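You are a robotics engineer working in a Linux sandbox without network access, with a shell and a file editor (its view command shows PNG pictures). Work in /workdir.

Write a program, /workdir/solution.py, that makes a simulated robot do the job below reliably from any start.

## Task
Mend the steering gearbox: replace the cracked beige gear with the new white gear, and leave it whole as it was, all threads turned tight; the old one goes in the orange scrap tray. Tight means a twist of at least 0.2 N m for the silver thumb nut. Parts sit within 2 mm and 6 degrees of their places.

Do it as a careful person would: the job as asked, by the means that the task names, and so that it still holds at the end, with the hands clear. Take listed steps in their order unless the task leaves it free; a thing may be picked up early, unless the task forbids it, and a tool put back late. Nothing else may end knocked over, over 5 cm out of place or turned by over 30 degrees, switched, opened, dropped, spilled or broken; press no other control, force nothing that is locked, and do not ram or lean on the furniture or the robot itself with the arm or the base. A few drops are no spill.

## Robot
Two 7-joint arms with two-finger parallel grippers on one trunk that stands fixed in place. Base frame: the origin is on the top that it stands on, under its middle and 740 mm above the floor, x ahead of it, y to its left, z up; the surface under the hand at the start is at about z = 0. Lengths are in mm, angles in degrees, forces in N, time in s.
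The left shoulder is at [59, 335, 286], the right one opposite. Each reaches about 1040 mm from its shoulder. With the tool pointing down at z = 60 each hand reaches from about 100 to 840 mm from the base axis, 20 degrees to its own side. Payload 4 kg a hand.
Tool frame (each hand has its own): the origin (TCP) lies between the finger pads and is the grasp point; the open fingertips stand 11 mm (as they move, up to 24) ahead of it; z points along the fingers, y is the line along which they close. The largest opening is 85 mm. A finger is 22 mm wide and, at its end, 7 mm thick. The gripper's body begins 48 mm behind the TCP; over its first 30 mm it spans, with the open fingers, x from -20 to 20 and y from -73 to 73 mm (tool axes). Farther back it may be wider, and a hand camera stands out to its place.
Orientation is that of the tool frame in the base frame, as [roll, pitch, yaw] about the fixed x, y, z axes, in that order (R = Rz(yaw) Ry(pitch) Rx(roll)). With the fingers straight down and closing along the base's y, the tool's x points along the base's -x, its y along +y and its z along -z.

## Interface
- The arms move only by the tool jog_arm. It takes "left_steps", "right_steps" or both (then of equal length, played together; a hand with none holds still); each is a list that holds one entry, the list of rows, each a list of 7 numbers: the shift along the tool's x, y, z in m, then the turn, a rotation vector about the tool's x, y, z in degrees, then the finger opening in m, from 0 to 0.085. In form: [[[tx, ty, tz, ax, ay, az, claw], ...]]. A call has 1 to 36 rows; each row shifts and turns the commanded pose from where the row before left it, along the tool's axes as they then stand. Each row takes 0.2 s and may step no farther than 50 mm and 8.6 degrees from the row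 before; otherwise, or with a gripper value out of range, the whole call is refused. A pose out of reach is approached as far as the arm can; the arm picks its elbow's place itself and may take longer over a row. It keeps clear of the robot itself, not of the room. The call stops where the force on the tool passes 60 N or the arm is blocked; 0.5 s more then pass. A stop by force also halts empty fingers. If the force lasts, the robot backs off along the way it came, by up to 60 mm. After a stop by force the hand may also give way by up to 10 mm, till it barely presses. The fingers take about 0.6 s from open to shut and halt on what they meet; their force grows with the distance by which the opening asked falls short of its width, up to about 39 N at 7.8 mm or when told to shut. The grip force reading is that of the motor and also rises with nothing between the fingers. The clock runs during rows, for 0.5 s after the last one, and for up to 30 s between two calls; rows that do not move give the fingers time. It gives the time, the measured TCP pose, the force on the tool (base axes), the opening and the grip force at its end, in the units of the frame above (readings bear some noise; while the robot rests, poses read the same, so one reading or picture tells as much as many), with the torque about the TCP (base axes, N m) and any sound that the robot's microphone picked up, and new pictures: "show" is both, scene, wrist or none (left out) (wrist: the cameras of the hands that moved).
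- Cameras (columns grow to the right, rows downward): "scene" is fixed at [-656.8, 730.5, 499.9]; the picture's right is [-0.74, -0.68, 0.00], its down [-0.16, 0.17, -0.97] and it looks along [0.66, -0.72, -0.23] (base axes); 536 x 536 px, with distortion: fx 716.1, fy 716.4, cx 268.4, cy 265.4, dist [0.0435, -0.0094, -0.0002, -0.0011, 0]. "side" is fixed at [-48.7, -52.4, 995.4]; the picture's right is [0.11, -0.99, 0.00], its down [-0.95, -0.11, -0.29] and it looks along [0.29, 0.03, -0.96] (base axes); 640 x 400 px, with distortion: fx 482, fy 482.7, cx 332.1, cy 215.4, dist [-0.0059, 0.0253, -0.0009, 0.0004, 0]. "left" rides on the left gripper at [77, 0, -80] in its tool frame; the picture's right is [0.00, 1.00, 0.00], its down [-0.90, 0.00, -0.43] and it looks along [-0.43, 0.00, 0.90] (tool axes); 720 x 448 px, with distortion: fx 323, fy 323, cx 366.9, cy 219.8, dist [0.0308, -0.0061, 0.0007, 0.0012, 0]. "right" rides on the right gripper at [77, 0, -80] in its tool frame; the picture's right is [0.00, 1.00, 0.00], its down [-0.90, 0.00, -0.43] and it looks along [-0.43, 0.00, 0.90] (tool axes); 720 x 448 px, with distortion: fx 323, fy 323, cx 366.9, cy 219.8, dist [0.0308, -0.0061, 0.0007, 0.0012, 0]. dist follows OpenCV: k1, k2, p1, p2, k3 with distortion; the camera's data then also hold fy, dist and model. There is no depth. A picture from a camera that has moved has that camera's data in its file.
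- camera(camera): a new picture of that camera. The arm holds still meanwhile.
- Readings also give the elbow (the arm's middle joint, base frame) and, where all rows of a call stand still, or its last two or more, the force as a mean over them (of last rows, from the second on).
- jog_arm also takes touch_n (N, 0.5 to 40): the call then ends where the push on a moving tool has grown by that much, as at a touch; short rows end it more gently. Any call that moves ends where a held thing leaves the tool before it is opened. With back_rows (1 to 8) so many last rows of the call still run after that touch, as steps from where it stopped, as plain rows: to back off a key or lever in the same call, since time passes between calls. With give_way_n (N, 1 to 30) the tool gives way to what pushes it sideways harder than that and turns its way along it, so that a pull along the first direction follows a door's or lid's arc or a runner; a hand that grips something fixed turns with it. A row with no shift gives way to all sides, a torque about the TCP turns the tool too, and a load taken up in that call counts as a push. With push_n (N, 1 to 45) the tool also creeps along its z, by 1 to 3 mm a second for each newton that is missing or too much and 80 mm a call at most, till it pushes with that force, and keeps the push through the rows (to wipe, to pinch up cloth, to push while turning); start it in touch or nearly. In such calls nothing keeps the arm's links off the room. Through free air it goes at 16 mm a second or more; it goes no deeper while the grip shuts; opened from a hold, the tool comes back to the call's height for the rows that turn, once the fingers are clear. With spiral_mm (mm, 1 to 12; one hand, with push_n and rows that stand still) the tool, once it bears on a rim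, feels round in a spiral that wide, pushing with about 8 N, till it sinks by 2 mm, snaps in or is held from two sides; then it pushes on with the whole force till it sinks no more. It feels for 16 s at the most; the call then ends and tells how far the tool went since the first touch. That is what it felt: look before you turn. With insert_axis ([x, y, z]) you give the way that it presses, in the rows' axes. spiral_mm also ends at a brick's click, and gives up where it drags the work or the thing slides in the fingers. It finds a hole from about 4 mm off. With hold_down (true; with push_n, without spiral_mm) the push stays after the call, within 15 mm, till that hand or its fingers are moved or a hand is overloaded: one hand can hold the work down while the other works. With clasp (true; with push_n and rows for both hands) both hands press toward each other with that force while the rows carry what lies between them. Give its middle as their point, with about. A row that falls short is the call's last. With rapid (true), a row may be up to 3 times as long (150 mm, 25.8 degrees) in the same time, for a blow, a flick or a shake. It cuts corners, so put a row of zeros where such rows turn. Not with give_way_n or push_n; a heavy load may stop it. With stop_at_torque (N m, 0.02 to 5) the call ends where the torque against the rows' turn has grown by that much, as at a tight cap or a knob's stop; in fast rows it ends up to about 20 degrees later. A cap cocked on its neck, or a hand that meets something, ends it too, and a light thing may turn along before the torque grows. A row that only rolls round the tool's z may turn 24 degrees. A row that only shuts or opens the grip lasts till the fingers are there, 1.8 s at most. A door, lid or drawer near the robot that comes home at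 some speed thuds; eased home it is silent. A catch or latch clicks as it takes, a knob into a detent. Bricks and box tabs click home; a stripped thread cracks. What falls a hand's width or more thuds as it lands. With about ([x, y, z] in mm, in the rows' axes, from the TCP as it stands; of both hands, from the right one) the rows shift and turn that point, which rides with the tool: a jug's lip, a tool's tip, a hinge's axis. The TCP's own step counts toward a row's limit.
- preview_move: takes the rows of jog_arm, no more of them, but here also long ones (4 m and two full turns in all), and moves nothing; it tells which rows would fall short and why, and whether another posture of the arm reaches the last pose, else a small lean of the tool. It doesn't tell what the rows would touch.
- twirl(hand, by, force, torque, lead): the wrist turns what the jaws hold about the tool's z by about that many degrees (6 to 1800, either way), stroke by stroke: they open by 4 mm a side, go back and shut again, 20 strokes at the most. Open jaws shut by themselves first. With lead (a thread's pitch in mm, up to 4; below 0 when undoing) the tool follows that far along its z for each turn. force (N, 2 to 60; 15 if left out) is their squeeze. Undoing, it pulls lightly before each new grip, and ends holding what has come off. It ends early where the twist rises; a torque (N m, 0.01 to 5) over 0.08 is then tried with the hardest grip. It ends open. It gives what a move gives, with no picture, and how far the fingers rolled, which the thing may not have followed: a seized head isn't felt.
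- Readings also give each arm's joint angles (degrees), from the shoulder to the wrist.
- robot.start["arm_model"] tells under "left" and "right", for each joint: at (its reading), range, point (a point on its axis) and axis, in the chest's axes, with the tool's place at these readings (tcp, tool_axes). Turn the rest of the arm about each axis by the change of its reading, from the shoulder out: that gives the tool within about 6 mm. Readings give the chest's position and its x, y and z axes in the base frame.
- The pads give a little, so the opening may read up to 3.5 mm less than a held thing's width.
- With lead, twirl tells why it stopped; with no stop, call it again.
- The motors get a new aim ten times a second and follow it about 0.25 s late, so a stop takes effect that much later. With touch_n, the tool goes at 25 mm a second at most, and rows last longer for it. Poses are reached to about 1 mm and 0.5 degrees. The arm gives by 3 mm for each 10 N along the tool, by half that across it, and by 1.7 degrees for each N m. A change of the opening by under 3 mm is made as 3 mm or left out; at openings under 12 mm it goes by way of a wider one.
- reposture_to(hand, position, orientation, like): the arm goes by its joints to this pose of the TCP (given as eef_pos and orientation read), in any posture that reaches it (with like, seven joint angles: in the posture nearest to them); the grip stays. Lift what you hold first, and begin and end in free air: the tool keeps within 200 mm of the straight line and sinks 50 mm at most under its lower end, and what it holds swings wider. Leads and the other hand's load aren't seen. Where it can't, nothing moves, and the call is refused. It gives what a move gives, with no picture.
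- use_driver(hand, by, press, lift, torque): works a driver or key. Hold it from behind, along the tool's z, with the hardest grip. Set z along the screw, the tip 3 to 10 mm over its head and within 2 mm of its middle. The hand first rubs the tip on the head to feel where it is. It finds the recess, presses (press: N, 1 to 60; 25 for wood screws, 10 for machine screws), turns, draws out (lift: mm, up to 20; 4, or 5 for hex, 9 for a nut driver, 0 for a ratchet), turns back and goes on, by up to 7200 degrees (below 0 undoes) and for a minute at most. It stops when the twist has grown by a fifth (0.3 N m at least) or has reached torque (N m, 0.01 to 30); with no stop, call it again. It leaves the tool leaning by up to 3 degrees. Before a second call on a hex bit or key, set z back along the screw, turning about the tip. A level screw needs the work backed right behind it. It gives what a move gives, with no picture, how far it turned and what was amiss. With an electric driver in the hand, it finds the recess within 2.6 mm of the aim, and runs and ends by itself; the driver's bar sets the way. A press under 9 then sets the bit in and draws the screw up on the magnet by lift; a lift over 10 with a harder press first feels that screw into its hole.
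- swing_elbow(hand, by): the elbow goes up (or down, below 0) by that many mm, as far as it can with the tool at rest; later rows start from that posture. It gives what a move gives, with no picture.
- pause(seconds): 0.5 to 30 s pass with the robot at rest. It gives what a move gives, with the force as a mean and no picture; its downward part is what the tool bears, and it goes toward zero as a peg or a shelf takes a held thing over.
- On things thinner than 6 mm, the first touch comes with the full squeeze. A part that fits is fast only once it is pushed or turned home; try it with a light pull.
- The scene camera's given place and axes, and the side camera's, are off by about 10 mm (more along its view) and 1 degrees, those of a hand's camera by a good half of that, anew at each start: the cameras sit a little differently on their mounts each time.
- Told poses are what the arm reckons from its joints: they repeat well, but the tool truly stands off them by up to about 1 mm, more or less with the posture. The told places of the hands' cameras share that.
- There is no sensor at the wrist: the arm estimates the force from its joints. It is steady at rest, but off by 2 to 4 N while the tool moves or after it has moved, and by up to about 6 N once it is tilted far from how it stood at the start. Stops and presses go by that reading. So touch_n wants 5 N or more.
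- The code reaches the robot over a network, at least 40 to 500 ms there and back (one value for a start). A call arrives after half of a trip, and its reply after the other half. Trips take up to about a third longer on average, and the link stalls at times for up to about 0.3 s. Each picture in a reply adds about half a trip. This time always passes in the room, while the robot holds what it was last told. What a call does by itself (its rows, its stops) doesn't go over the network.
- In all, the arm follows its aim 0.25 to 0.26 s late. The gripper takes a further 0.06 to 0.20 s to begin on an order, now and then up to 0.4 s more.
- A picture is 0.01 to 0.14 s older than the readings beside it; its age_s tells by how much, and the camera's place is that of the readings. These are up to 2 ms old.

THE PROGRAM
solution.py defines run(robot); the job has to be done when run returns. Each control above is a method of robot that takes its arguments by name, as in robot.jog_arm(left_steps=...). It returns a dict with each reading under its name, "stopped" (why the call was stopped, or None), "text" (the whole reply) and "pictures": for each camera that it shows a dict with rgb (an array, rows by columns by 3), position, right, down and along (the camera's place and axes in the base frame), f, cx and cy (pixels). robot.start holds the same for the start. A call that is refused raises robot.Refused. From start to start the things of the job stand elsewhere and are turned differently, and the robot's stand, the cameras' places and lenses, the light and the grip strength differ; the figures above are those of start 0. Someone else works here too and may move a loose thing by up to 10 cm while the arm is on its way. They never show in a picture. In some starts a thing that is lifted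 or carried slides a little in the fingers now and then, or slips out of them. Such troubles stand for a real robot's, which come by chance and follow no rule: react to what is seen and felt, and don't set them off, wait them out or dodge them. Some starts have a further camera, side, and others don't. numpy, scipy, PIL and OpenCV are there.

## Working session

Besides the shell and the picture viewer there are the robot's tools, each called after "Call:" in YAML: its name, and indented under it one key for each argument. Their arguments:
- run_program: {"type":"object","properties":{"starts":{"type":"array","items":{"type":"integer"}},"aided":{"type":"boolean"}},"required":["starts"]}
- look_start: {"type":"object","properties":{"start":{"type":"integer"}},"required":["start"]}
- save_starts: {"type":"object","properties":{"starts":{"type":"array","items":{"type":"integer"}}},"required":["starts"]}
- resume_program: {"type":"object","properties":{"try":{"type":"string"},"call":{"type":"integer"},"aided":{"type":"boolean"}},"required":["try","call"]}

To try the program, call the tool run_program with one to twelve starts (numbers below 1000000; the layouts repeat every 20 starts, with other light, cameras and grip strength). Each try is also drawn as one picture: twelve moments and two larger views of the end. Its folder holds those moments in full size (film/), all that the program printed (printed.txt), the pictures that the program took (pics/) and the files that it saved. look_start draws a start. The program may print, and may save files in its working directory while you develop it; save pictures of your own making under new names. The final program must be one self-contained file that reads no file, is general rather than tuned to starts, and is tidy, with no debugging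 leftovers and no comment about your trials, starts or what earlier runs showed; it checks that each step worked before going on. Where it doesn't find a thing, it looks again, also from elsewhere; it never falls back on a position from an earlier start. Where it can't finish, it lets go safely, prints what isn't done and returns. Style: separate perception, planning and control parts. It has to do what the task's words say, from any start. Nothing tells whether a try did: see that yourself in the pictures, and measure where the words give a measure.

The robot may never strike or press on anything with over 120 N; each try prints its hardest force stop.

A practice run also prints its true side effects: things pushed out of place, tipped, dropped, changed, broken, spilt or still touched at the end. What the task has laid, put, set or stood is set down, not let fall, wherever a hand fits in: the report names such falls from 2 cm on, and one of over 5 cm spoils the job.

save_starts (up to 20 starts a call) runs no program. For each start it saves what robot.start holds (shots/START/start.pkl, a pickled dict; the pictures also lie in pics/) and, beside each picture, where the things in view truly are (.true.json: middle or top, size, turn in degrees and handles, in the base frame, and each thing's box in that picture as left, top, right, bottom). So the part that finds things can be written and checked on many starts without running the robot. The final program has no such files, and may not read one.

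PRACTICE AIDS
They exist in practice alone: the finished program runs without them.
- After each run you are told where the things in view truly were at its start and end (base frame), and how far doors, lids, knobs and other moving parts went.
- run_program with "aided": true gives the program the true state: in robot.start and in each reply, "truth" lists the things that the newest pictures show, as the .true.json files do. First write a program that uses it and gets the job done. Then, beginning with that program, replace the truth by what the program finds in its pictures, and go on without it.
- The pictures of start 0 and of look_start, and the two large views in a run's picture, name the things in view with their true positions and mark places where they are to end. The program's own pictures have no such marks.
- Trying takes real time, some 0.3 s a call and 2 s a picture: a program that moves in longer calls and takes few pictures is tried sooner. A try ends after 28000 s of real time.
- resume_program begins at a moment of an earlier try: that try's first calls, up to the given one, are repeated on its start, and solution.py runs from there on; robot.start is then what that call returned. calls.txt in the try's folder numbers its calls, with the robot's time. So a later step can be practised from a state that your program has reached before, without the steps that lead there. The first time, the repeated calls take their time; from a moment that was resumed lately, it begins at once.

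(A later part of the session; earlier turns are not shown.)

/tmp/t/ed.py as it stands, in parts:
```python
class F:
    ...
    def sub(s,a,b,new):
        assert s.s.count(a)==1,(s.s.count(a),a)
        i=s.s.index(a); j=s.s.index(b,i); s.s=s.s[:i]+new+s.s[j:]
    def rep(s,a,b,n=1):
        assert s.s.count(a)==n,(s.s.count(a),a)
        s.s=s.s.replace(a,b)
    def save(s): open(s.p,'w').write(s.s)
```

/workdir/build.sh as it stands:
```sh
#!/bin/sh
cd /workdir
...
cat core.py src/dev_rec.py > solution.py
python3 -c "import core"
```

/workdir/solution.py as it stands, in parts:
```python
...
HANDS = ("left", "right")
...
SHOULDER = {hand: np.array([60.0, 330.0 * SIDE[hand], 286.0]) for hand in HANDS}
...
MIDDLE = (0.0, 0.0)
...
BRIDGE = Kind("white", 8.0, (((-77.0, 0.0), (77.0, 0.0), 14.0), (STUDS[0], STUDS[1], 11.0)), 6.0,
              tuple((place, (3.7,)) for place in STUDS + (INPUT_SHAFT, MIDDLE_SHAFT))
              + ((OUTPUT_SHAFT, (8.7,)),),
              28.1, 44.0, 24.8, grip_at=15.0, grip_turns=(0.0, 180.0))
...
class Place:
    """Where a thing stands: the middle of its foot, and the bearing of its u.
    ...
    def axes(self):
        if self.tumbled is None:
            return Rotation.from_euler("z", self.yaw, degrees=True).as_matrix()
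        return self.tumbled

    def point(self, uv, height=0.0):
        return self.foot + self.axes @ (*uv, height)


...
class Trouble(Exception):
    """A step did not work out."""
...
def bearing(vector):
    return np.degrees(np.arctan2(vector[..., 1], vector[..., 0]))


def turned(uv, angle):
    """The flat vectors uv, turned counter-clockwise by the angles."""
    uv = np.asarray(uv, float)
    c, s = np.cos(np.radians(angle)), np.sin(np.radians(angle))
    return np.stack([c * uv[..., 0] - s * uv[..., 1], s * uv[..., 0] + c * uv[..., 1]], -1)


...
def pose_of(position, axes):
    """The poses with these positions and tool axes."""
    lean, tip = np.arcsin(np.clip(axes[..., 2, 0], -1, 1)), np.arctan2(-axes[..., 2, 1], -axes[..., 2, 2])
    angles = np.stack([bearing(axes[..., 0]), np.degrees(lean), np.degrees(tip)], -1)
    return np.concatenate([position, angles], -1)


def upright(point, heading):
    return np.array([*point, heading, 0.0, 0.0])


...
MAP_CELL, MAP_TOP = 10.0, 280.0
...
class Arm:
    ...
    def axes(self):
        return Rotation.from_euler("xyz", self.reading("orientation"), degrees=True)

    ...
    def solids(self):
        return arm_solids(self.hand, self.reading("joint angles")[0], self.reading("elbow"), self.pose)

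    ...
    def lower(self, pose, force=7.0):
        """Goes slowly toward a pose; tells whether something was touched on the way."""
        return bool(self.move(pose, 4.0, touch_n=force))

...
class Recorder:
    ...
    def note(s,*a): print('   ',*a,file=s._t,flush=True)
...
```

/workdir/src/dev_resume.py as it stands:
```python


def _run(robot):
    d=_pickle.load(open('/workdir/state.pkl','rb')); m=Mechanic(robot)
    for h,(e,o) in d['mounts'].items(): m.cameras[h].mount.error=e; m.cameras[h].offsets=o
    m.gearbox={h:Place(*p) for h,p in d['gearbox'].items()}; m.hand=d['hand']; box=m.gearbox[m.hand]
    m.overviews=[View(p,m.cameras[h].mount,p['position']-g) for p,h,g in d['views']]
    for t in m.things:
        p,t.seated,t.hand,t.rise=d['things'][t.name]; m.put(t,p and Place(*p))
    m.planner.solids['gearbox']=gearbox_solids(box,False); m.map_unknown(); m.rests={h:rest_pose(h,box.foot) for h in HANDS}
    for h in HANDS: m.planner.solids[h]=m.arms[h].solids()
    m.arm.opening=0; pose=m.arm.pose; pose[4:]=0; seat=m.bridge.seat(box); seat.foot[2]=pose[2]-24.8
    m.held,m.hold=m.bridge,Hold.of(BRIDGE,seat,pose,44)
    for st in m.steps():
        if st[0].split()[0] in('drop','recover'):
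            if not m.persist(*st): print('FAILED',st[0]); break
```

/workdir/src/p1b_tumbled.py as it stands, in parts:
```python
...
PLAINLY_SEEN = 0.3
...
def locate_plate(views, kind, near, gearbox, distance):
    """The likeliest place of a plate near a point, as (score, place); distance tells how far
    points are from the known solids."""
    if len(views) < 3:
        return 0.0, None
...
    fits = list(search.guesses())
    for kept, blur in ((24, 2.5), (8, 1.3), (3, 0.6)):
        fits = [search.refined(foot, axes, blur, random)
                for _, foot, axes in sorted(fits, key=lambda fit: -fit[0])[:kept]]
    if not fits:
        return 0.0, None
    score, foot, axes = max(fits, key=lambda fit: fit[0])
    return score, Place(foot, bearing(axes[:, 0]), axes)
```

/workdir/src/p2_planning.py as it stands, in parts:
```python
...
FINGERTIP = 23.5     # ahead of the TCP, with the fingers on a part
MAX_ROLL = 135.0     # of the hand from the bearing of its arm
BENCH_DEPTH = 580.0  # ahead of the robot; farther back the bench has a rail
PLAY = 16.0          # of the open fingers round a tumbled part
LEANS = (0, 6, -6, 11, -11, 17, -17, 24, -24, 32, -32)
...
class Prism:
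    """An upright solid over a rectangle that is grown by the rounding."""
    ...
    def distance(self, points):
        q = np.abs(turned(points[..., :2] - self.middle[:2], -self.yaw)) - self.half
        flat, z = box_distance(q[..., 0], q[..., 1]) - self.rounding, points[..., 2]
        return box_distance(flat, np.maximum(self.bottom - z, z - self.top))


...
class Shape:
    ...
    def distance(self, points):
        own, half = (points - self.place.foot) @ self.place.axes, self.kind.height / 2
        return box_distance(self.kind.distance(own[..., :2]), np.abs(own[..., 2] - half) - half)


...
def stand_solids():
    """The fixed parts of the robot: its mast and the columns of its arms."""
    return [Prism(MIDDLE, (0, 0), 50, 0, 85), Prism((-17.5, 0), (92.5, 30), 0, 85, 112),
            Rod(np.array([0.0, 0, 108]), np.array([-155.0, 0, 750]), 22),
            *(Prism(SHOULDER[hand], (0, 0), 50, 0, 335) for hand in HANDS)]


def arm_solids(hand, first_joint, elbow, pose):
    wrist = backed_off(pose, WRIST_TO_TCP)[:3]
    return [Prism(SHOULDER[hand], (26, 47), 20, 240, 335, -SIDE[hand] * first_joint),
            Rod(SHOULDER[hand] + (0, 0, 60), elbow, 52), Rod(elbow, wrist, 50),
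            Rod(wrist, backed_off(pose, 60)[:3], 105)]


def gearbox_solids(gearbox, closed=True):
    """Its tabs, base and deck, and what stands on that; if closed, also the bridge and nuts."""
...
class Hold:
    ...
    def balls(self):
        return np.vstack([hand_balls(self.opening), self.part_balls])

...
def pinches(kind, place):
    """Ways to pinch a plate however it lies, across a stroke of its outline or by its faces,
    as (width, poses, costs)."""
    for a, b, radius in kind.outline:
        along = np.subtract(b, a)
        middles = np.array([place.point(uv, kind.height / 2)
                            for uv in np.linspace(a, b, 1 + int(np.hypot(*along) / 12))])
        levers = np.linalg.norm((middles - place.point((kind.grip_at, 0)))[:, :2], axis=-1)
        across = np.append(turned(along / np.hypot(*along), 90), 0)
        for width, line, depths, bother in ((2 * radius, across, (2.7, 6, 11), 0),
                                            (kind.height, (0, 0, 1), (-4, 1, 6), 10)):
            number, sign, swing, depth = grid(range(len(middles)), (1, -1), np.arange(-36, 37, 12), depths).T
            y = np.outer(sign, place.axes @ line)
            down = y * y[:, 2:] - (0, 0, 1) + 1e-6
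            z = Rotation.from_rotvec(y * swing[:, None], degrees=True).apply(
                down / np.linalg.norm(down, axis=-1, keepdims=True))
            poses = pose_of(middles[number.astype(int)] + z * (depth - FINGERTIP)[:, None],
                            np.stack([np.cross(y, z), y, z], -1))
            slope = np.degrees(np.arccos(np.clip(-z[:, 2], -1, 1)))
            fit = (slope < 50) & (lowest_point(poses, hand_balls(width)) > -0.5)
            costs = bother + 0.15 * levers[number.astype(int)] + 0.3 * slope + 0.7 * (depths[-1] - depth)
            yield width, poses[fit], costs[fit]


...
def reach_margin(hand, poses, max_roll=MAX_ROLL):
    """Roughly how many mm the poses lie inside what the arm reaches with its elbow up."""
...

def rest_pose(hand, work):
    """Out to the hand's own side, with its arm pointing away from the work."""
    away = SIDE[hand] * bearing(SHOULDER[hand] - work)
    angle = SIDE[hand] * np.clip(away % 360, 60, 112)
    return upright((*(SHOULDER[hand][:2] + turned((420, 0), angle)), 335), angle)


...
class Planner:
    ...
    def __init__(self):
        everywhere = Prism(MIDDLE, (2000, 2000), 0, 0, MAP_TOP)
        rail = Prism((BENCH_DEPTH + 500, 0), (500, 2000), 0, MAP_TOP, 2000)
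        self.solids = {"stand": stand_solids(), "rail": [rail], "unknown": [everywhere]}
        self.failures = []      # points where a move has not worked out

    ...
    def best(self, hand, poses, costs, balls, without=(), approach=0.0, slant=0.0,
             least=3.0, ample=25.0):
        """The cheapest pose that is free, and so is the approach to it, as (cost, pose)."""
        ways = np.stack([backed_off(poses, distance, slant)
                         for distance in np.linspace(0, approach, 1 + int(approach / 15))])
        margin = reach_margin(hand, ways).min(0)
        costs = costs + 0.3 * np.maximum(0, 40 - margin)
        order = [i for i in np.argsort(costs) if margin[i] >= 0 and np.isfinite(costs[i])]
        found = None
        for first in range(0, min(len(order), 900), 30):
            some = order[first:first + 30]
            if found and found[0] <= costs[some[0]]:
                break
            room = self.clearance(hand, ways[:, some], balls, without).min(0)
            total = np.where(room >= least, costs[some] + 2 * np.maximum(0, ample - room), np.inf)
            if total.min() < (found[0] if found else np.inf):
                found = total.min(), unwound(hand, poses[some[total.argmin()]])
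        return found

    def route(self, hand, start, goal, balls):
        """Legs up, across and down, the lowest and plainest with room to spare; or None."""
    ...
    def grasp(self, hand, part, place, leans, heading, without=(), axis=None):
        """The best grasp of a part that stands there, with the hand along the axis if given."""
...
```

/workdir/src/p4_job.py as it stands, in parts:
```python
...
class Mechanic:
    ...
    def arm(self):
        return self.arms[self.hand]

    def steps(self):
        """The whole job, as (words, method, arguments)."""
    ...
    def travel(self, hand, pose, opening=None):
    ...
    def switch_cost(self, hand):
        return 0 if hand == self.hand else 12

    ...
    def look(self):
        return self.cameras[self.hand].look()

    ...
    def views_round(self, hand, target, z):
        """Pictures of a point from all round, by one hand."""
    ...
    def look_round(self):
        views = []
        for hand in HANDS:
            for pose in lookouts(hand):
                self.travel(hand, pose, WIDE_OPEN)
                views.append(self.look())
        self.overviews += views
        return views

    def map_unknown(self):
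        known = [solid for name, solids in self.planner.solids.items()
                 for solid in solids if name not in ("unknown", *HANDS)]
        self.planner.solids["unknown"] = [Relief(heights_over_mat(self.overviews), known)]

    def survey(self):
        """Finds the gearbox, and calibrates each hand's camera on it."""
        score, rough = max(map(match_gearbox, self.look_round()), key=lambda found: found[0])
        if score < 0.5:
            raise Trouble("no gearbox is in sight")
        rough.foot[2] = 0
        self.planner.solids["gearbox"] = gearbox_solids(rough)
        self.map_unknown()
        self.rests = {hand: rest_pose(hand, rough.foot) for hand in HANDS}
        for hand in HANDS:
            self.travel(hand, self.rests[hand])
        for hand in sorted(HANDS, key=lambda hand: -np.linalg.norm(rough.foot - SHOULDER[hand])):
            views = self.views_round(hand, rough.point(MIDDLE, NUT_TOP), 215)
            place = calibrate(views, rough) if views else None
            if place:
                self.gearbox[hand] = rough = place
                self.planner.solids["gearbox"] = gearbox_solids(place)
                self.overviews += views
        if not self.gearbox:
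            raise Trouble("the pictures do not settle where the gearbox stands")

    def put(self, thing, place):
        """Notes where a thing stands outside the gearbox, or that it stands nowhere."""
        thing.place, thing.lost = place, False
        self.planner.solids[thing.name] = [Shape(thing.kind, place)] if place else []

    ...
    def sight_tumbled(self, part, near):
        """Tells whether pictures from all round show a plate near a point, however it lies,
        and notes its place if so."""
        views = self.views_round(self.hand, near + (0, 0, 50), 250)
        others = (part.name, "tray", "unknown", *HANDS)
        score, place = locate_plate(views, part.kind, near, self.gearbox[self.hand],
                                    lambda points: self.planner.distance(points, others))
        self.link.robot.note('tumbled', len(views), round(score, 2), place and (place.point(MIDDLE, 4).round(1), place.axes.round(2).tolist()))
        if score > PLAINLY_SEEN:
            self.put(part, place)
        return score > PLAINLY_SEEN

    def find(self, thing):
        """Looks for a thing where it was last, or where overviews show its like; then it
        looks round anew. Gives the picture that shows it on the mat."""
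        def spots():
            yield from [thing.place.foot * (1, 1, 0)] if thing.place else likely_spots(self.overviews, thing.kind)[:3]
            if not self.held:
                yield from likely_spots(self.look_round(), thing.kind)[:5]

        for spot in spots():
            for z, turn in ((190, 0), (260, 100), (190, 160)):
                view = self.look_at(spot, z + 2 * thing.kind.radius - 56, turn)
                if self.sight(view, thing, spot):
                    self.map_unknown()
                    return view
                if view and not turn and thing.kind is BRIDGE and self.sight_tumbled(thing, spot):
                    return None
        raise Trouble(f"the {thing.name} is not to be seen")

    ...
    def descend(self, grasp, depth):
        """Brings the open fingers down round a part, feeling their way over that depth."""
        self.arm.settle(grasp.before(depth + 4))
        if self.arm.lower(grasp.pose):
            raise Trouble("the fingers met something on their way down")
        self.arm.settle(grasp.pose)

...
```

View /workdir/v/a.png

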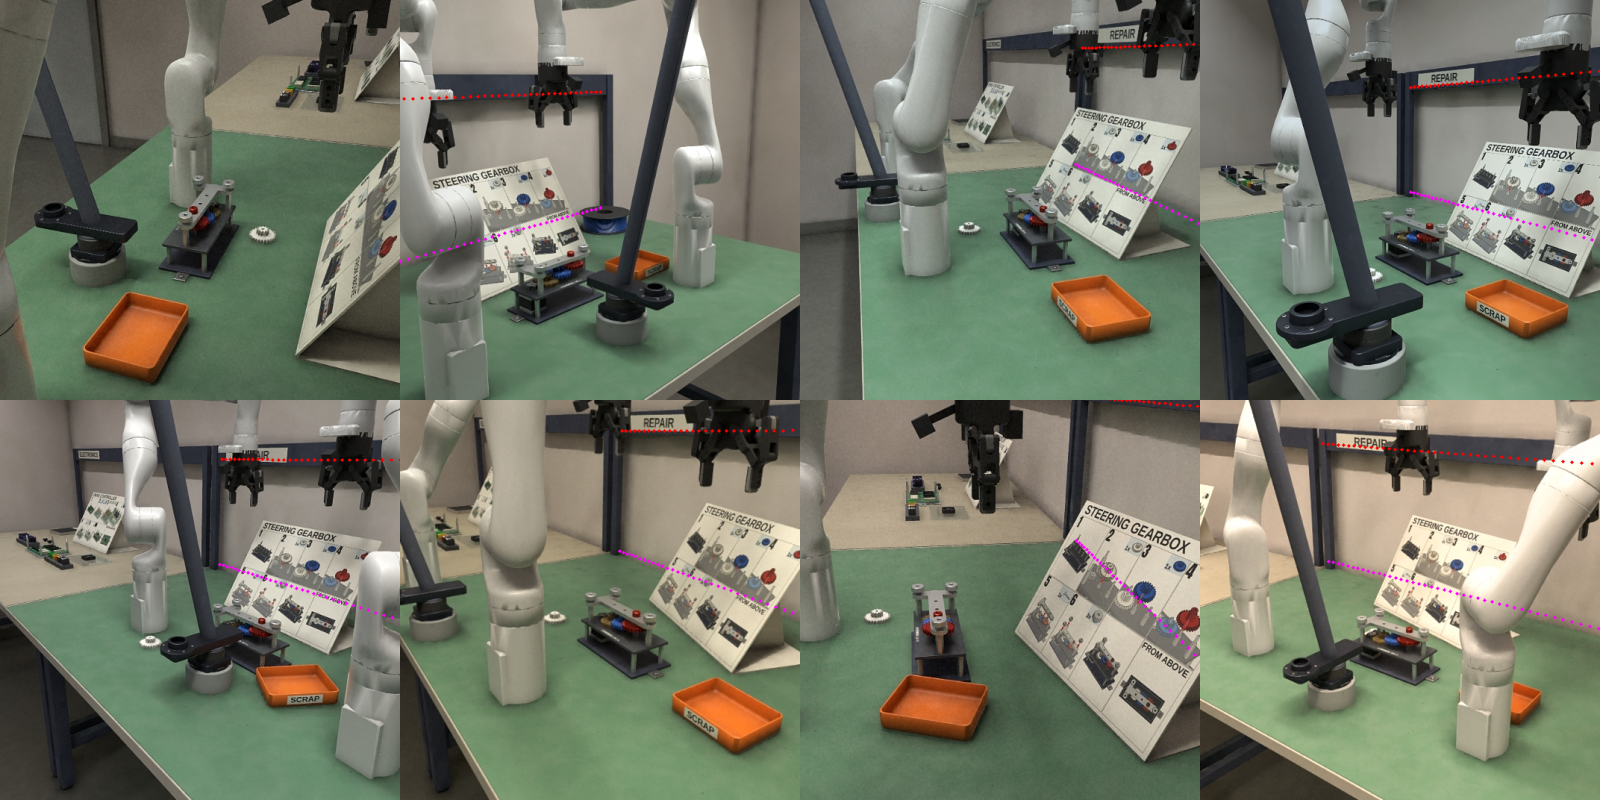

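```bash
cd /tmp/t && python3 - <<'EOF'
from ed import F
f=F('p2_planning.py')
f.rep('''BENCH_DEPTH = 580.0  # ahead of the robot; farther back the bench has a rail
''','''BENCH_DEPTH = 430.0  # beyond the gearbox; farther back the bench has a rail
''')
f.rep('''def arm_solids(''','''def rail_solids(x):
    return [Prism((x + 500, 0), (500, 2000), 0, MAP_TOP, 2000)]


def arm_solids(''')
f.rep('''        rail = Prism((BENCH_DEPTH + 500, 0), (500, 2000), 0, MAP_TOP, 2000)
        self.solids = {"stand": stand_solids(), "rail": [rail], "unknown": [everywhere]}''','''        self.solids = {"stand": stand_solids(), "rail": rail_solids(580), "unknown": [everywhere]}''')
f.sub('''        along = np.subtract(b, a)
        middles''','''        for width, line''','''        length = np.hypot(*np.subtract(b, a))
        along = np.subtract(b, a) / length
        middles = np.array([place.point(uv, kind.height / 2)
                            for uv in np.linspace(a - 6 * along, b + 6 * along, 1 + int(length / 8))])
        levers = np.linalg.norm((middles - place.point((kind.grip_at, 0)))[:, :2], axis=-1)
        across = np.append(turned(along, 90), 0)
''')
f.sub('''            poses = pose_of(middles''','''            slope =''','''            x = np.cross(y, z)
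            ahead = depth - 11 * np.abs(x @ place.axes[:, 2]) - FINGERTIP
            poses = pose_of(middles[number.astype(int)] + z * ahead[:, None], np.stack([x, y, z], -1))
''')
f.rep("for first in range(0, min(len(order), 900), 30):","for first in range(0, min(len(order), 1200), 30):")
f.rep('''def rest_pose(''','''def back_lookouts(gearbox):
    """Poses from which a camera looks down the front of what stands behind the gearbox."""
    return [upright(gearbox.foot + (250, y, 325), 0) for y in (110, -110)]


def rest_pose(''')
f.save()
f=F('p4_job.py')
f.rep('''        self.planner.solids["gearbox"] = gearbox_solids(rough)
''','''        self.planner.solids.update(gearbox=gearbox_solids(rough), rail=rail_solids(rough.foot[0] + BENCH_DEPTH))
''')
f.rep('''                self.overviews += views
        if not self.gearbox:
            raise Trouble("the pictures do not settle where the gearbox stands")
''','''                self.overviews += views
        if not self.gearbox:
            raise Trouble("the pictures do not settle where the gearbox stands")
        for pose in back_lookouts(rough):
            hand = max(self.gearbox, key=lambda h: min(reach_margin(h, pose), 30) - self.switch_cost(h))
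            if self.planner.route(hand, self.arms[hand].pose, pose, self.balls(hand)):
                self.travel(hand, pose)
                self.overviews.append(self.look())
        self.map_unknown()
''')
f.sub('''        views = self.views_round(self.hand, near''','''        return score > PLAINLY''','''        hand = min(self.gearbox, key=lambda h: np.linalg.norm(near - SHOULDER[h]) + 25 * self.switch_cost(h))
        views = self.views_round(hand, near + (0, 0, 50), 250)
        others = (part.name, "tray", "unknown", *HANDS)
        score, place = locate_plate(views, part.kind, near, self.gearbox[hand],
                                    lambda points: self.planner.distance(points, others))
        self.link.robot.note('tumbled', len(views), round(score, 2), place and (place.point(MIDDLE, 4).round(1), place.axes.round(2).tolist()))
        if score > PLAINLY_SEEN:
            self.put(part, place)
''')
f.rep('''        for spot in spots():
''','''        for spot in spots():
            if thing.kind is BRIDGE and self.sight_tumbled(thing, spot):
                return None
''')
f.rep('''                if view and not turn and thing.kind is BRIDGE and self.sight_tumbled(thing, spot):
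                    return None
''','')
f.rep('''        if self.arm.lower(grasp.pose):
''','''        if self.arm.lower(grasp.pose) and np.linalg.norm(self.arm.position - grasp.pose[:3]) > 2:
''')
f.save()
f=F('p1b_tumbled.py')
f.rep('''    return score, Place(foot, bearing(axes[:, 0]), axes)
''','''    place = Place(foot, bearing(axes[:, 0]), axes)
    heights = [place.point(uv, kind.height / 2)[2] for uv, _ in kind.marks]
    if max(heights) < kind.height / 2 + 3:
        place = Place(place.point(MIDDLE, kind.height / 2) * (1, 1, 0), place.yaw)
    return score, place
''')
f.save()
s=open('/workdir/src/dev_resume.py').read()
s=s.replace("    for st in m.steps():",'''    m.planner.solids['rail']=rail_solids(box.foot[0]+BENCH_DEPTH)
    for p in back_lookouts(box):
        m.travel(m.hand,p); m.overviews.append(m.look())
    m.map_unknown()
    for st in m.steps():''')
open('/workdir/src/dev_resume.py','w').write(s)
EOF
cd /workdir; ./build.sh && cat src/dev_drop.py src/dev_resume.py | sed 's/^DROPS=5/DROPS=4/' >> solution.py && python3 -c "import solution"
```

```text
(no output)
```

Call:
resume_program:
  try: "010_start4"
  call: 235
  aided: true

```text
start 4: the program ran to its end; ended at 828 s after 118 calls; force stops 0; side effects: none; picture: runs/013_start4/film.png
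truly, at the start (base frame, mm): new white gear middle [185.0, -172.0, 10.0], turned -178.0 degrees; blue middle gear middle [300.0, -317.0, 76.0], turned -90.0 degrees; red output gear middle [300.0, -354.0, 93.0], turned -90.0 degrees; silver bridge plate middle [300.0, -315.0, 96.0], turned -90.0 degrees; silver thumb nut middle [268.0, -238.0, 108.0], turned -90.0 degrees; silver thumb nut middle [332.0, -238.0, 108.0], turned -90.0 degrees; silver thumb nut middle [300.0, -394.0, 108.0], turned -90.0 degrees; cracked beige gear middle [300.0, -279.0, 66.0], turned -90.0 degrees; scrap top [300.0, -590.0, 4.0], turned -90.0 degrees; gearbox leaflet middle [516.0, -208.0, 133.0], turned -84.0 degrees; orange scrap tray middle [300.0, -590.0, 15.0], turned -90.0 degrees; motor pinion middle [300.0, -242.0, 61.0], turned to 0.0 degrees (shut 0.0, open 360.0)
truly, at the end (base frame, mm): new white gear middle [185.0, -172.0, 10.0], turned -178.0 degrees; blue middle gear middle [300.0, -317.0, 76.0], turned -90.0 degrees; red output gear middle [300.0, -354.0, 93.0], turned -90.0 degrees; silver bridge plate middle [416.0, -283.0, 23.0], turned -95.0 degrees; silver thumb nut middle [439.0, -539.0, 8.0], turned -23.0 degrees; silver thumb nut middle [161.0, -100.0, 8.0], turned -17.0 degrees; silver thumb nut middle [439.0, -620.0, 8.0], turned -14.0 degrees; cracked beige gear middle [300.0, -279.0, 66.0], turned -90.0 degrees; scrap top [300.0, -590.0, 4.0], turned -90.0 degrees; gearbox leaflet middle [516.0, -208.0, 133.0], turned -84.0 degrees; motor pinion middle [300.0, -242.0, 61.0], turned to 0.0 degrees (shut 0.0, open 360.0); orange scrap tray middle [300.0, -590.0, 15.0], turned -90.0 degrees
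truly, parts that move: motor pinion turns from 0 (shut) to 360 (open) degrees: 0 at the start, 0 to 0 on the way, 0 at the end
Trying to recover 0: the fingers shut to 0.0 mm, not 22.0
Trying to recover 0: the fingers shut to 0.0 mm, not 22.0
Trying to recover 0: the fingers shut to 0.0 mm, not 22.0
Trying to recover 0: no hand can get at the bridge
Trying to recover 0: the fingers shut to 0.0 mm, not 22.0
Trying to recover 0: the fingers shut to 0.0 mm, not 22.0
FAILED recover 0
```

```bash
cd /workdir/runs/013_start4; grep -v "^#" trace.txt | cut -c1-220; tail -2 trace.txt | cut -c1-200
```

```text
    DROP 0 350 36 4
    tumbled 5 0.44 (array([ 428.7, -314.4,   28.4]), [[0.0, 0.08, -1.0], [0.98, 0.18, 0.02], [0.18, -0.98, -0.08]])
    truth [([416.0, -283.0, 23.0], -95.0, 131)]
    pinch right [ 420.9 -249.9  102.3   -2.4   11.8   10.8] 22.0 15
!!! Trying to recover 0: the fingers shut to 0.0 mm, not 22.0
    tumbled 5 0.48 (array([ 430.6, -316.9,   28.6]), [[-0.01, 0.0, -1.0], [0.98, 0.19, -0.01], [0.19, -0.98, -0.0]])
    truth [([416.0, -283.0, 23.0], -95.0, 131)]
    pinch right [ 423.4 -254.1  110.6   -1.8   11.8   11. ] 22.0 57
!!! Trying to recover 0: the fingers shut to 0.0 mm, not 22.0
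    tumbled 5 0.47 (array([ 435.4, -295. ,   30.2]), [[0.1, -0.16, -0.98], [0.97, 0.23, 0.07], [0.21, -0.96, 0.18]])
    truth [([416.0, -283.0, 23.0], -95.0, 131)]
    pinch right [ 436.6 -233.2  109.6  -11.5   23.4   13.3] 22.0 81
!!! Trying to recover 0: the fingers shut to 0.0 mm, not 22.0
    tumbled 5 0.48 (array([ 436.9, -293.6,   27.8]), [[0.07, -0.2, -0.98], [0.98, 0.19, 0.03], [0.18, -0.96, 0.21]])
    truth [([416.0, -283.0, 23.0], -95.0, 131)]
!!! Trying to recover 0: no hand can get at the bridge
    tumbled 5 0.49 (array([ 434.2, -291.9,   34.9]), [[0.08, 0.15, 0.99], [0.97, -0.25, -0.04], [0.24, 0.96, -0.17]])
    truth [([416.0, -283.0, 23.0], -95.0, 131)]
    pinch right [ 433.3 -232.7  116.4  -10.8   23.2   15.3] 22.0 105
!!! Trying to recover 0: the fingers shut to 0.0 mm, not 22.0
    tumbled 5 0.49 (array([ 437.3, -296. ,   28.3]), [[0.08, -0.13, -0.99], [0.98, 0.19, 0.06], [0.18, -0.97, 0.14]])
    truth [([416.0, -283.0, 23.0], -95.0, 131)]
    pinch right [ 436.  -231.9  106.5   -9.6   23.6   11.6] 22.0 151
!!! Trying to recover 0: the fingers shut to 0.0 mm, not 22.0
!!! FAILED recover 0
#118 828 r n3  p[415.3,-238.9,151.8] o[11.7,-23.5,-9.6] F[0.2,1.6,0.1] Tz-0.06 w20.1 q[34,10,26,140,-59,9,40]  
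!!! FAILED recover 0
```

```bash
cd /workdir && ls && ls src runs runs/013_start4 && wc -l src/*.py && cat build.sh
```

```text
build.sh
c0.npy
core.py
devlib.py
e1.py
e2.py
e3.py
e4.py
e5.py
e6.py
e7.py
fake.py
fk.py
g1.py
g2.py
g3.py
g4.py
mk.sh
mont.py
pics
rec.py
runs
shots
solution.py
src
src_v1
src_v2
start0
state.pkl
summ.py
v
vis0.py
runs:
002_start0
003_start0
004_start0
005_start0
006_start0
007_start11
007_start18
007_start3
007_start9
008_start0
008_start1
008_start18
008_start3
009_start0
010_start10
010_start11
010_start13
010_start2
010_start21
010_start3
010_start4
010_start5
010_start6
010_start7
010_start8
010_start9
011_start4
012_start4
013_start4

runs/013_start4:
calls.txt
case107.pkl
case16.pkl
case34.pkl
case58.pkl
case76.pkl
case86.pkl
film
film.png
log.pkl
pics
printed.txt
solution.py
trace.txt

src:
dev_collect.py
dev_drop.py
dev_rec.py
dev_resume.py
p0_model.py
p1_perception.py
p1b_tumbled.py
p2_planning.py
p3_control.py
p4_job.py
    45 src/dev_collect.py
    40 src/dev_drop.py
    34 src/dev_rec.py
    20 src/dev_resume.py
   199 src/p0_model.py
   339 src/p1_perception.py
   192 src/p1b_tumbled.py
   534 src/p2_planning.py
   168 src/p3_control.py
   628 src/p4_job.py
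  2199 total
#!/bin/sh
cd /workdir
for f in src/p0_model.py src/p1_perception.py src/p1b_tumbled.py src/p2_planning.py src/p3_control.py src/p4_job.py; do python3 -c "import sys;print(open('$f').read().strip()+'\n\n')"; done > core.py
cat core.py src/dev_rec.py > solution.py
python3 -c "import core"
```

```bash
cd /workdir && cat src/p0_model.py src/p1b_tumbled.py
```

```text
"""Mend the steering gearbox.

The thumb nuts, the bridge plate and the red and blue gears come off and are laid on the
mat, the cracked gear goes in the scrap tray, and the gearbox is built up again round the
new gear.

Lengths are in mm and angles in degrees, in the base frame. A hand's pose is the vector
[x, y, z, heading, lean, tip]: heading is the bearing of the tool's x (the camera's side),
lean tilts the fingers from straight down toward that side, about their closing line, and
tip then tilts them about the tool's x.
"""
import itertools
from contextlib import contextmanager
from dataclasses import dataclass, replace

import cv2
import numpy as np
from scipy import ndimage, optimize
from scipy.spatial.transform import Rotation


# ======================================================================================
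# The robot and the parts
# ======================================================================================

HANDS = ("left", "right")
SIDE = {"left": 1, "right": -1}
SHOULDER = {hand: np.array([60.0, 330.0 * SIDE[hand], 286.0]) for hand in HANDS}
UPPER_ARM, FOREARM, WRIST_TO_TCP = 421.0, 314.0, 310.0
CAMERA_IN_TOOL = np.array([77.0, 0.0, -80.0])
WIDE_OPEN = 85.0
UP, TWIST, LEAN = np.eye(6)[2:5]     # unit changes of a pose

# Along (u) and across (v) the gearbox, from the middle of the bridge; +u is its T end.
STUDS = ((77.0, 32.0), (77.0, -32.0), (-79.0, 0.0))
MOTOR_SHAFT, INPUT_SHAFT = (73.0, 0.0), (35.65, 0.0)
MIDDLE_SHAFT, OUTPUT_SHAFT = (-1.7, 0.0), (-39.0, 0.0)
STUD_TOP, SHAFT_TOP = 112.0, 97.0
# The gearbox's tabs, base and deck lie round one middle; each is (half size, bottom, top).
FRAME_MIDDLE = (5.0, 0.0)
FRAME = (((120, 12), 0, 6), ((100, 50), 0, 6), ((94, 42), 50, 54))
WHEEL_TEETH, PINION_TEETH = 26, 11
THREAD_PITCH, THREAD_TURNS = 1.0, 6.0
TRAY_SIZE, TRAY_FLOOR = (140.0, 110.0), 4.0


@dataclass(frozen=True)
class Kind:
    """The shape of a part, what marks it in a picture, and how it is gripped."""
    colour: str
    height: float
    outline: tuple          # strokes (from, to, radius) that cover it, seen from above
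    outline_height: float
    marks: tuple = ()       # circles (place, radii) on its top face
    width: float = 0.0      # between the fingers
    opening: float = 0.0    # of the fingers on their way to it
    grip_height: float = 0.0  # of the TCP over its foot
    grip_at: float = 0.0    # of the TCP along its u
    grip_turns: tuple = ()  # headings, from its yaw, with a firm grip; any, if empty
    teeth: tuple = ()       # rings (number, radius, height) of teeth

    @property
    def is_round(self):
        return len(self.outline) == 1

    @property
    def radius(self):
        return max(np.hypot(*end) + r for a, b, r in self.outline for end in (a, b))

    def distance(self, uv):
        """How far points (u, v) lie outside the outline."""
        gaps = []
        for a, b, radius in self.outline:
            along, offset = np.subtract(b, a), uv - np.array(a)
            share = np.clip(offset @ along / max(along @ along, 1e-9), 0, 1)
            gaps.append(np.linalg.norm(offset - share[..., None] * along, axis=-1) - radius)
        return np.min(gaps, axis=0)


MIDDLE = (0.0, 0.0)
WHEEL, PINION = (WHEEL_TEETH, 26.0, 8.0), (PINION_TEETH, 11.3, 20.0)


def double_gear(colour):
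    """A wheel under a pinion. It is gripped with a pinion tooth square to a finger."""
    turns = tuple(90.0 + np.arange(2 * PINION_TEETH) * 180.0 / PINION_TEETH)
    return Kind(colour, 20.0, ((MIDDLE, MIDDLE, 28.0),), 8.0, ((MIDDLE, (3.3,)),),
                25.7, 38.0, 33.5, grip_turns=turns, teeth=(WHEEL, PINION))


NUT = Kind("white", 16.0, ((MIDDLE, MIDDLE, 12.5),), 12.0, ((MIDDLE, (12.2, 3.4)),),
           24.6, 35.0, 27.5)
OUTPUT_GEAR = Kind("red", 34.0, ((MIDDLE, MIDDLE, 28.0),), 8.0, ((MIDDLE, (7.5, 3.3)),),
                   16.1, 30.0, 41.0, teeth=(WHEEL,))
BRIDGE = Kind("white", 8.0, (((-77.0, 0.0), (77.0, 0.0), 14.0), (STUDS[0], STUDS[1], 11.0)), 6.0,
              tuple((place, (3.7,)) for place in STUDS + (INPUT_SHAFT, MIDDLE_SHAFT))
              + ((OUTPUT_SHAFT, (8.7,)),),
              28.1, 44.0, 24.8, grip_at=15.0, grip_turns=(0.0, 180.0))
TRAY = Kind("orange", 30.0, tuple(((-56.0, v), (56.0, v), 14.0) for v in np.linspace(-41, 41, 6)), 22.0)


@dataclass
class Place:
    """Where a thing stands: the middle of its foot, and the bearing of its u.

    A gear's u passes through a gap of its wheel and a tooth of its pinion."""
    foot: np.ndarray
    yaw: float = 0.0
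    tumbled: np.ndarray = None  # its axes, where it does not stand upright

    @property
    def axes(self):
        if self.tumbled is None:
            return Rotation.from_euler("z", self.yaw, degrees=True).as_matrix()
        return self.tumbled

    def point(self, uv, height=0.0):
        return self.foot + self.axes @ (*uv, height)


@dataclass(eq=False)
class Part:
    """A loose thing, and what is known of it."""
    name: str
    kind: Kind
    seat_uv: tuple = None   # its place in the gearbox
    seat_height: float = 0.0
    seated: bool = False
    seat_yaw: float = 0.0   # from the gearbox's u
    first_yaw: float = 0.0  # of a gear, as it meshed before the job
    rise: float = 0.0       # of a nut, up its thread
    hand: str = None        # the one that turns a nut
    place: Place = None     # where it was last seen or put, when out of the gearbox
    lost: bool = False      # it has left the fingers, somewhere near that place

    def seat(self, gearbox):
        return Place(gearbox.point(self.seat_uv, self.seat_height + self.rise),
                     gearbox.yaw + self.seat_yaw)


class Trouble(Exception):
    """A step did not work out."""


def wrap(angle, period=360.0):
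    return (angle + period / 2) % period - period / 2


def bearing(vector):
    return np.degrees(np.arctan2(vector[..., 1], vector[..., 0]))


def turned(uv, angle):
    """The flat vectors uv, turned counter-clockwise by the angles."""
    uv = np.asarray(uv, float)
    c, s = np.cos(np.radians(angle)), np.sin(np.radians(angle))
    return np.stack([c * uv[..., 0] - s * uv[..., 1], s * uv[..., 0] + c * uv[..., 1]], -1)


def tool_axes(poses):
    """Rotation matrices of poses; their columns are the tool's x, y and z."""
    heading, lean, tip = np.radians(poses[..., 3]), *np.radians([poses[..., 4:5], poses[..., 5:6]])
    c, s, zero = np.cos(heading), np.sin(heading), np.zeros_like(heading)
    out, across, down = np.stack([c, s, zero], -1), np.stack([s, -c, zero], -1), np.array([0, 0, -1])
    ahead = np.sin(lean) * out + np.cos(lean) * down
    return np.stack([np.cos(lean) * out - np.sin(lean) * down,
                     np.cos(tip) * across + np.sin(tip) * ahead,
                     np.cos(tip) * ahead - np.sin(tip) * across], -1)


def pose_of(position, axes):
    """The poses with these positions and tool axes."""
    lean, tip = np.arcsin(np.clip(axes[..., 2, 0], -1, 1)), np.arctan2(-axes[..., 2, 1], -axes[..., 2, 2])
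    angles = np.stack([bearing(axes[..., 0]), np.degrees(lean), np.degrees(tip)], -1)
    return np.concatenate([position, angles], -1)


def upright(point, heading):
    return np.array([*point, heading, 0.0, 0.0])


def backed_off(poses, distance, slant=0.0):
    """The poses, drawn back along the tool, or along a line that leans more by the slant."""
    poses = np.array(poses, float)
    poses[..., :3] -= distance * tool_axes(poses + slant * LEAN)[..., 2]
    return poses


def at_height(poses, z):
    poses = np.array(poses, float)
    poses[..., 2] = z
    return poses


def grid(*axes):
    """Every combination of the values, one to a row."""
    return np.stack(np.meshgrid(*axes, indexing="ij"), -1).reshape(-1, len(axes)).astype(float)


# ======================================================================================
# Perception of a plate that has fallen and lies at any angle
# ======================================================================================

SEARCH_RADIUS, SEARCH_TOP = 240.0, 200.0
PLAINLY_SEEN = 0.3


class Edges:
    """The edges in a picture, by colour more than by brightness, less those of the
    gearbox's base and deck."""

    def __init__(self, view, gearbox):
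        self.view = view
        image = 100 * np.log(cv2.GaussianBlur(view.rgb, (0, 0), 0.8) + 25)
        grey = image.mean(-1, keepdims=True)
        self.image = 2.5 * (image - grey) + 0.6 * grey
        dx, dy = (cv2.Sobel(self.image, cv2.CV_32F, *order) / 8 for order in ((1, 0), (0, 1)))
        edges = ((dx + 1j * dy) ** 2).sum(-1)
        strength = np.sqrt(np.abs(edges)) + 1e-3
        known = np.zeros(edges.shape, np.uint8)
        for half, *heights in FRAME[1:]:
            for height in heights:
                corners = np.array([gearbox.point(FRAME_MIDDLE + np.multiply(half, signs), height)
                                    for signs in ((1, 1), (1, -1), (-1, -1), (-1, 1))])
                sides = view.project(np.linspace(corners, np.roll(corners, 1, 0), 8, axis=1))
                cv2.polylines(known, list(np.rint(sides).astype(np.int32)), False, 1, 3)
        edges *= (1 - known) / (strength * (strength + 4))
        self.fields = {0: np.dstack([edges.real, edges.imag]).astype(np.float32)}

    def support(self, points, tangents, blur):
        """For a table of points on lines: how well edges follow the lines there, up to 1,
        and how long a piece of them looks."""
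        if blur not in self.fields:
            self.fields[blur] = cv2.GaussianBlur(self.fields[0], (0, 0), blur)
        pixels = self.view.project(points)
        x, y = np.moveaxis(self.view.project(points + tangents) - pixels, -1, 0)
        field = cv2.remap(self.fields[blur], pixels.astype(np.float32), None, cv2.INTER_LINEAR)
        length = np.hypot(x, y) + 1e-6
        return (field[..., 0] * (y * y - x * x) - field[..., 1] * 2 * x * y) / length ** 2, length

    def segments(self, near):
        """Rays to the two ends of each long, straight edge near a point."""
        brightness = self.image.mean(-1)
        layers = 1.5 * brightness - 300, 128 + 2 * (self.image[..., 1] - brightness)
        found = (cv2.createLineSegmentDetector().detect(np.clip(layer, 0, 255).astype(np.uint8))[0]
                 for layer in layers)
        size, middle = self.view.pixel_size(near), self.view.project(near)
        rays = [[self.view.point_at(end, 0) - self.view.camera()[0] for end in ends]
                for lines in found if lines is not None for ends in lines.reshape(-1, 2, 2)
                if np.hypot(*(ends[0] - ends[1])) * size > 25
                and np.hypot(*(ends - middle).T).max() * size < 1.2 * SEARCH_RADIUS]
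        return np.reshape(rays, (-1, 2, 3))


def lines_in_space(edges, near, longest):
    """The ends of lines that two pictures may show in common."""
    def cuts(rays, eye, other_rays, other_eye):
        normals = np.cross(other_rays[:, 0], other_rays[:, 1])
        shares = normals @ (other_eye - eye) / (rays @ normals.T + 1e-9)
        return eye + rays[:, None] * np.swapaxes(shares, 1, 2)[..., None]

    lines = []
    for one, other in itertools.combinations([(e.segments(near), e.view.camera()[0]) for e in edges], 2):
        ends = cuts(*one, *other).reshape(-1, 2, 3)
        other_ends = np.swapaxes(cuts(*other, *one), 0, 1).reshape(-1, 2, 3)
        along = ends[:, 1] - ends[:, 0]
        length = np.linalg.norm(along, axis=-1)
        shares = np.einsum("nek,nk->ne", other_ends - ends[:, :1], along) / length[:, None] ** 2
        overlap = np.ptp(np.clip(shares, 0, 1), axis=1) * length
        inside = ((ends[..., 2] > -5) & (ends[..., 2] < SEARCH_TOP)
                  & (np.linalg.norm((ends - near)[..., :2], axis=-1) < SEARCH_RADIUS))
        lines.append(ends[(overlap > 20) & (length < longest) & inside.all(1)])
    return np.vstack(lines)


def plate_rim(kind, step):
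    """Points (u, v) on a plate's outline and holes, the ways out of it there, and which
    of them are on the outline."""
    points, ways = [], []
    for a, b, radius in kind.outline:
        along = np.subtract(b, a)
        spine = np.linspace(a, b, 1 + int(np.hypot(*along) / step))[1:-1]
        fan = np.linspace(-90, 90, 1 + int(np.pi * radius / step))
        for middles, angles in ((spine, 90), (spine, -90), (b, fan), (a, fan + 180)):
            middles, out = np.broadcast_arrays(middles, turned((1, 0), bearing(along) + angles))
            outer = kind.distance(middles + radius * out) > -0.1
            points += list((middles + radius * out)[outer])
            ways += list(out[outer])
    on_outline = len(points)
    for middle, (radius,) in kind.marks:
        out = turned((1, 0), np.linspace(0, 360, 1 + int(2 * np.pi * radius / step), endpoint=False))
        points += list(middle + radius * out)
        ways += list(-out)
    return np.array(points), np.array(ways), np.arange(len(points)) < on_outline


class PlateSearch:
    """Fits a plate's outline to pictures from several sides, outside of the known solids."""

    def __init__(self, views, kind, near, gearbox, distance):
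        self.edges, self.kind, self.near = [Edges(view, gearbox) for view in views], kind, near
        self.cell, self.corner = 4.0, np.append(near[:2] - SEARCH_RADIUS, 0)
        spans = [corner + np.arange(0, size, self.cell) for corner, size in
                 zip(self.corner, (2 * SEARCH_RADIUS, 2 * SEARCH_RADIUS, SEARCH_TOP))]
        self.field = distance(grid(*spans)).reshape([len(span) for span in spans])

    def room(self, points):
        cells = np.moveaxis((points - self.corner) / self.cell, -1, 0)
        return ndimage.map_coordinates(self.field, cells, order=1, mode="nearest")

    def scores(self, feet, axes, blur):
        """How well places fit. Edges on the known solids count for nothing, and so does a
        place that lies in them or under the mat."""
        uv, ways, on_outline = plate_rim(self.kind, 4 + 2 * blur)
        flat, up = np.swapaxes(axes[..., :2], 1, 2), axes[:, None, :, 2]
        middles = feet[:, None] + uv @ flat + up * self.kind.height / 2
        room = self.room(middles)
        sunk = np.maximum(0, 1 - blur - np.minimum(room, middles[..., 2]).min(-1))
        scores = -0.04 * sunk
        some = sunk < 5
        middles, ways, up, counts = middles[some], ways @ flat[some], up[some], np.clip(room[some] / 5, 0, 1)
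        for edges in self.edges if some.any() else ():
            sight = edges.view.camera()[0] - middles
            wall_shows = on_outline & ((sight * ways).sum(-1) > 0)
            side = np.where(((sight * up).sum(-1) > 0) != wall_shows, 0.5, -0.5) * self.kind.height
            support, length = edges.support(middles + up * side[..., None], np.cross(up, ways), blur)
            scores[some] += np.average(support * counts, axis=-1, weights=length) / len(self.edges)
        return scores

    def lines(self, longest):
        """The plainest straight edges in space that are not those of the known solids."""
        lines = lines_in_space(self.edges, self.near, longest)
        lines = lines[np.median(self.room(np.linspace(lines[:, 0], lines[:, 1], 5)), axis=0) > 2.5][:30000]
        along = lines[:, 1] - lines[:, 0]
        length = np.linalg.norm(along, axis=-1)
        along /= length[:, None]
        points = np.linspace(lines[:, 0], lines[:, 1], 12, axis=1)
        support = sum(edges.support(points, along[:, None], 1.0)[0].mean(-1) for edges in self.edges if len(lines))
        chosen = []
        for i in np.argsort(-support * np.minimum(length, 100) ** 0.5):
            apart = np.cross(lines[i] - lines[chosen, :1], along[chosen, None])
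            if (np.linalg.norm(apart, axis=-1).max(-1) > 3).all():
                chosen.append(i)
            if len(chosen) == 60:
                break
        return lines[chosen]

    def guesses(self):
        """Places that have a side of the plate's stem along a line, as (score, foot, axes)."""
        start, end, radius = self.kind.outline[0]
        for a, b in self.lines(end[0] - start[0] + 10):
            length = np.linalg.norm(b - a)
            slack = max(0, end[0] - start[0] - length) / 2
            sign, roll, shift, height = grid((1, -1), np.arange(0, 360, 20), np.arange(-slack, slack + 8, 8),
                                             (0, self.kind.height)).T
            u, level = np.outer(sign, b - a) / length, np.cross(b - a, (0.01, 0.02, 1))
            v = Rotation.from_rotvec(u * roll[:, None], degrees=True).apply(level / np.linalg.norm(level))
            axes = np.stack([u, v, np.cross(u, v)], -1)
            feet = (a + b) / 2 - shift[:, None] * u - radius * v - height[:, None] * axes[..., 2]
            scores = self.scores(feet, axes, 2.5)
            yield from ((scores[i], feet[i], axes[i]) for i in np.argsort(-scores)[:2])

    def refined(self, foot, axes, blur, random):
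        for spread in np.geomspace(1.6, 0.5, 6) * blur:
            steps = random.normal(0, spread, (120, 6)) * (random.random((120, 6)) < 0.5)
            steps[0] = 0
            feet = foot + steps[:, :3] @ axes.T
            tried = axes @ Rotation.from_rotvec(steps[:, 3:] / (30, 70, 70)).as_matrix()
            scores = self.scores(feet, tried, blur)
            foot, axes = feet[scores.argmax()], tried[scores.argmax()]
        return scores.max(), foot, axes


def locate_plate(views, kind, near, gearbox, distance):
    """The likeliest place of a plate near a point, as (score, place); distance tells how far
    points are from the known solids."""
    if len(views) < 3:
        return 0.0, None
    search, random = PlateSearch(views, kind, near, gearbox, distance), np.random.default_rng(0)
    fits = list(search.guesses())
    for kept, blur in ((24, 2.5), (8, 1.3), (3, 0.6)):
        fits = [search.refined(foot, axes, blur, random)
                for _, foot, axes in sorted(fits, key=lambda fit: -fit[0])[:kept]]
    if not fits:
        return 0.0, None
    score, foot, axes = max(fits, key=lambda fit: fit[0])
    place = Place(foot, bearing(axes[:, 0]), axes)
    heights = [place.point(uv, kind.height / 2)[2] for uv, _ in kind.marks]
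    if max(heights) < kind.height / 2 + 3:
        place = Place(place.point(MIDDLE, kind.height / 2) * (1, 1, 0), place.yaw)
    return score, place
```

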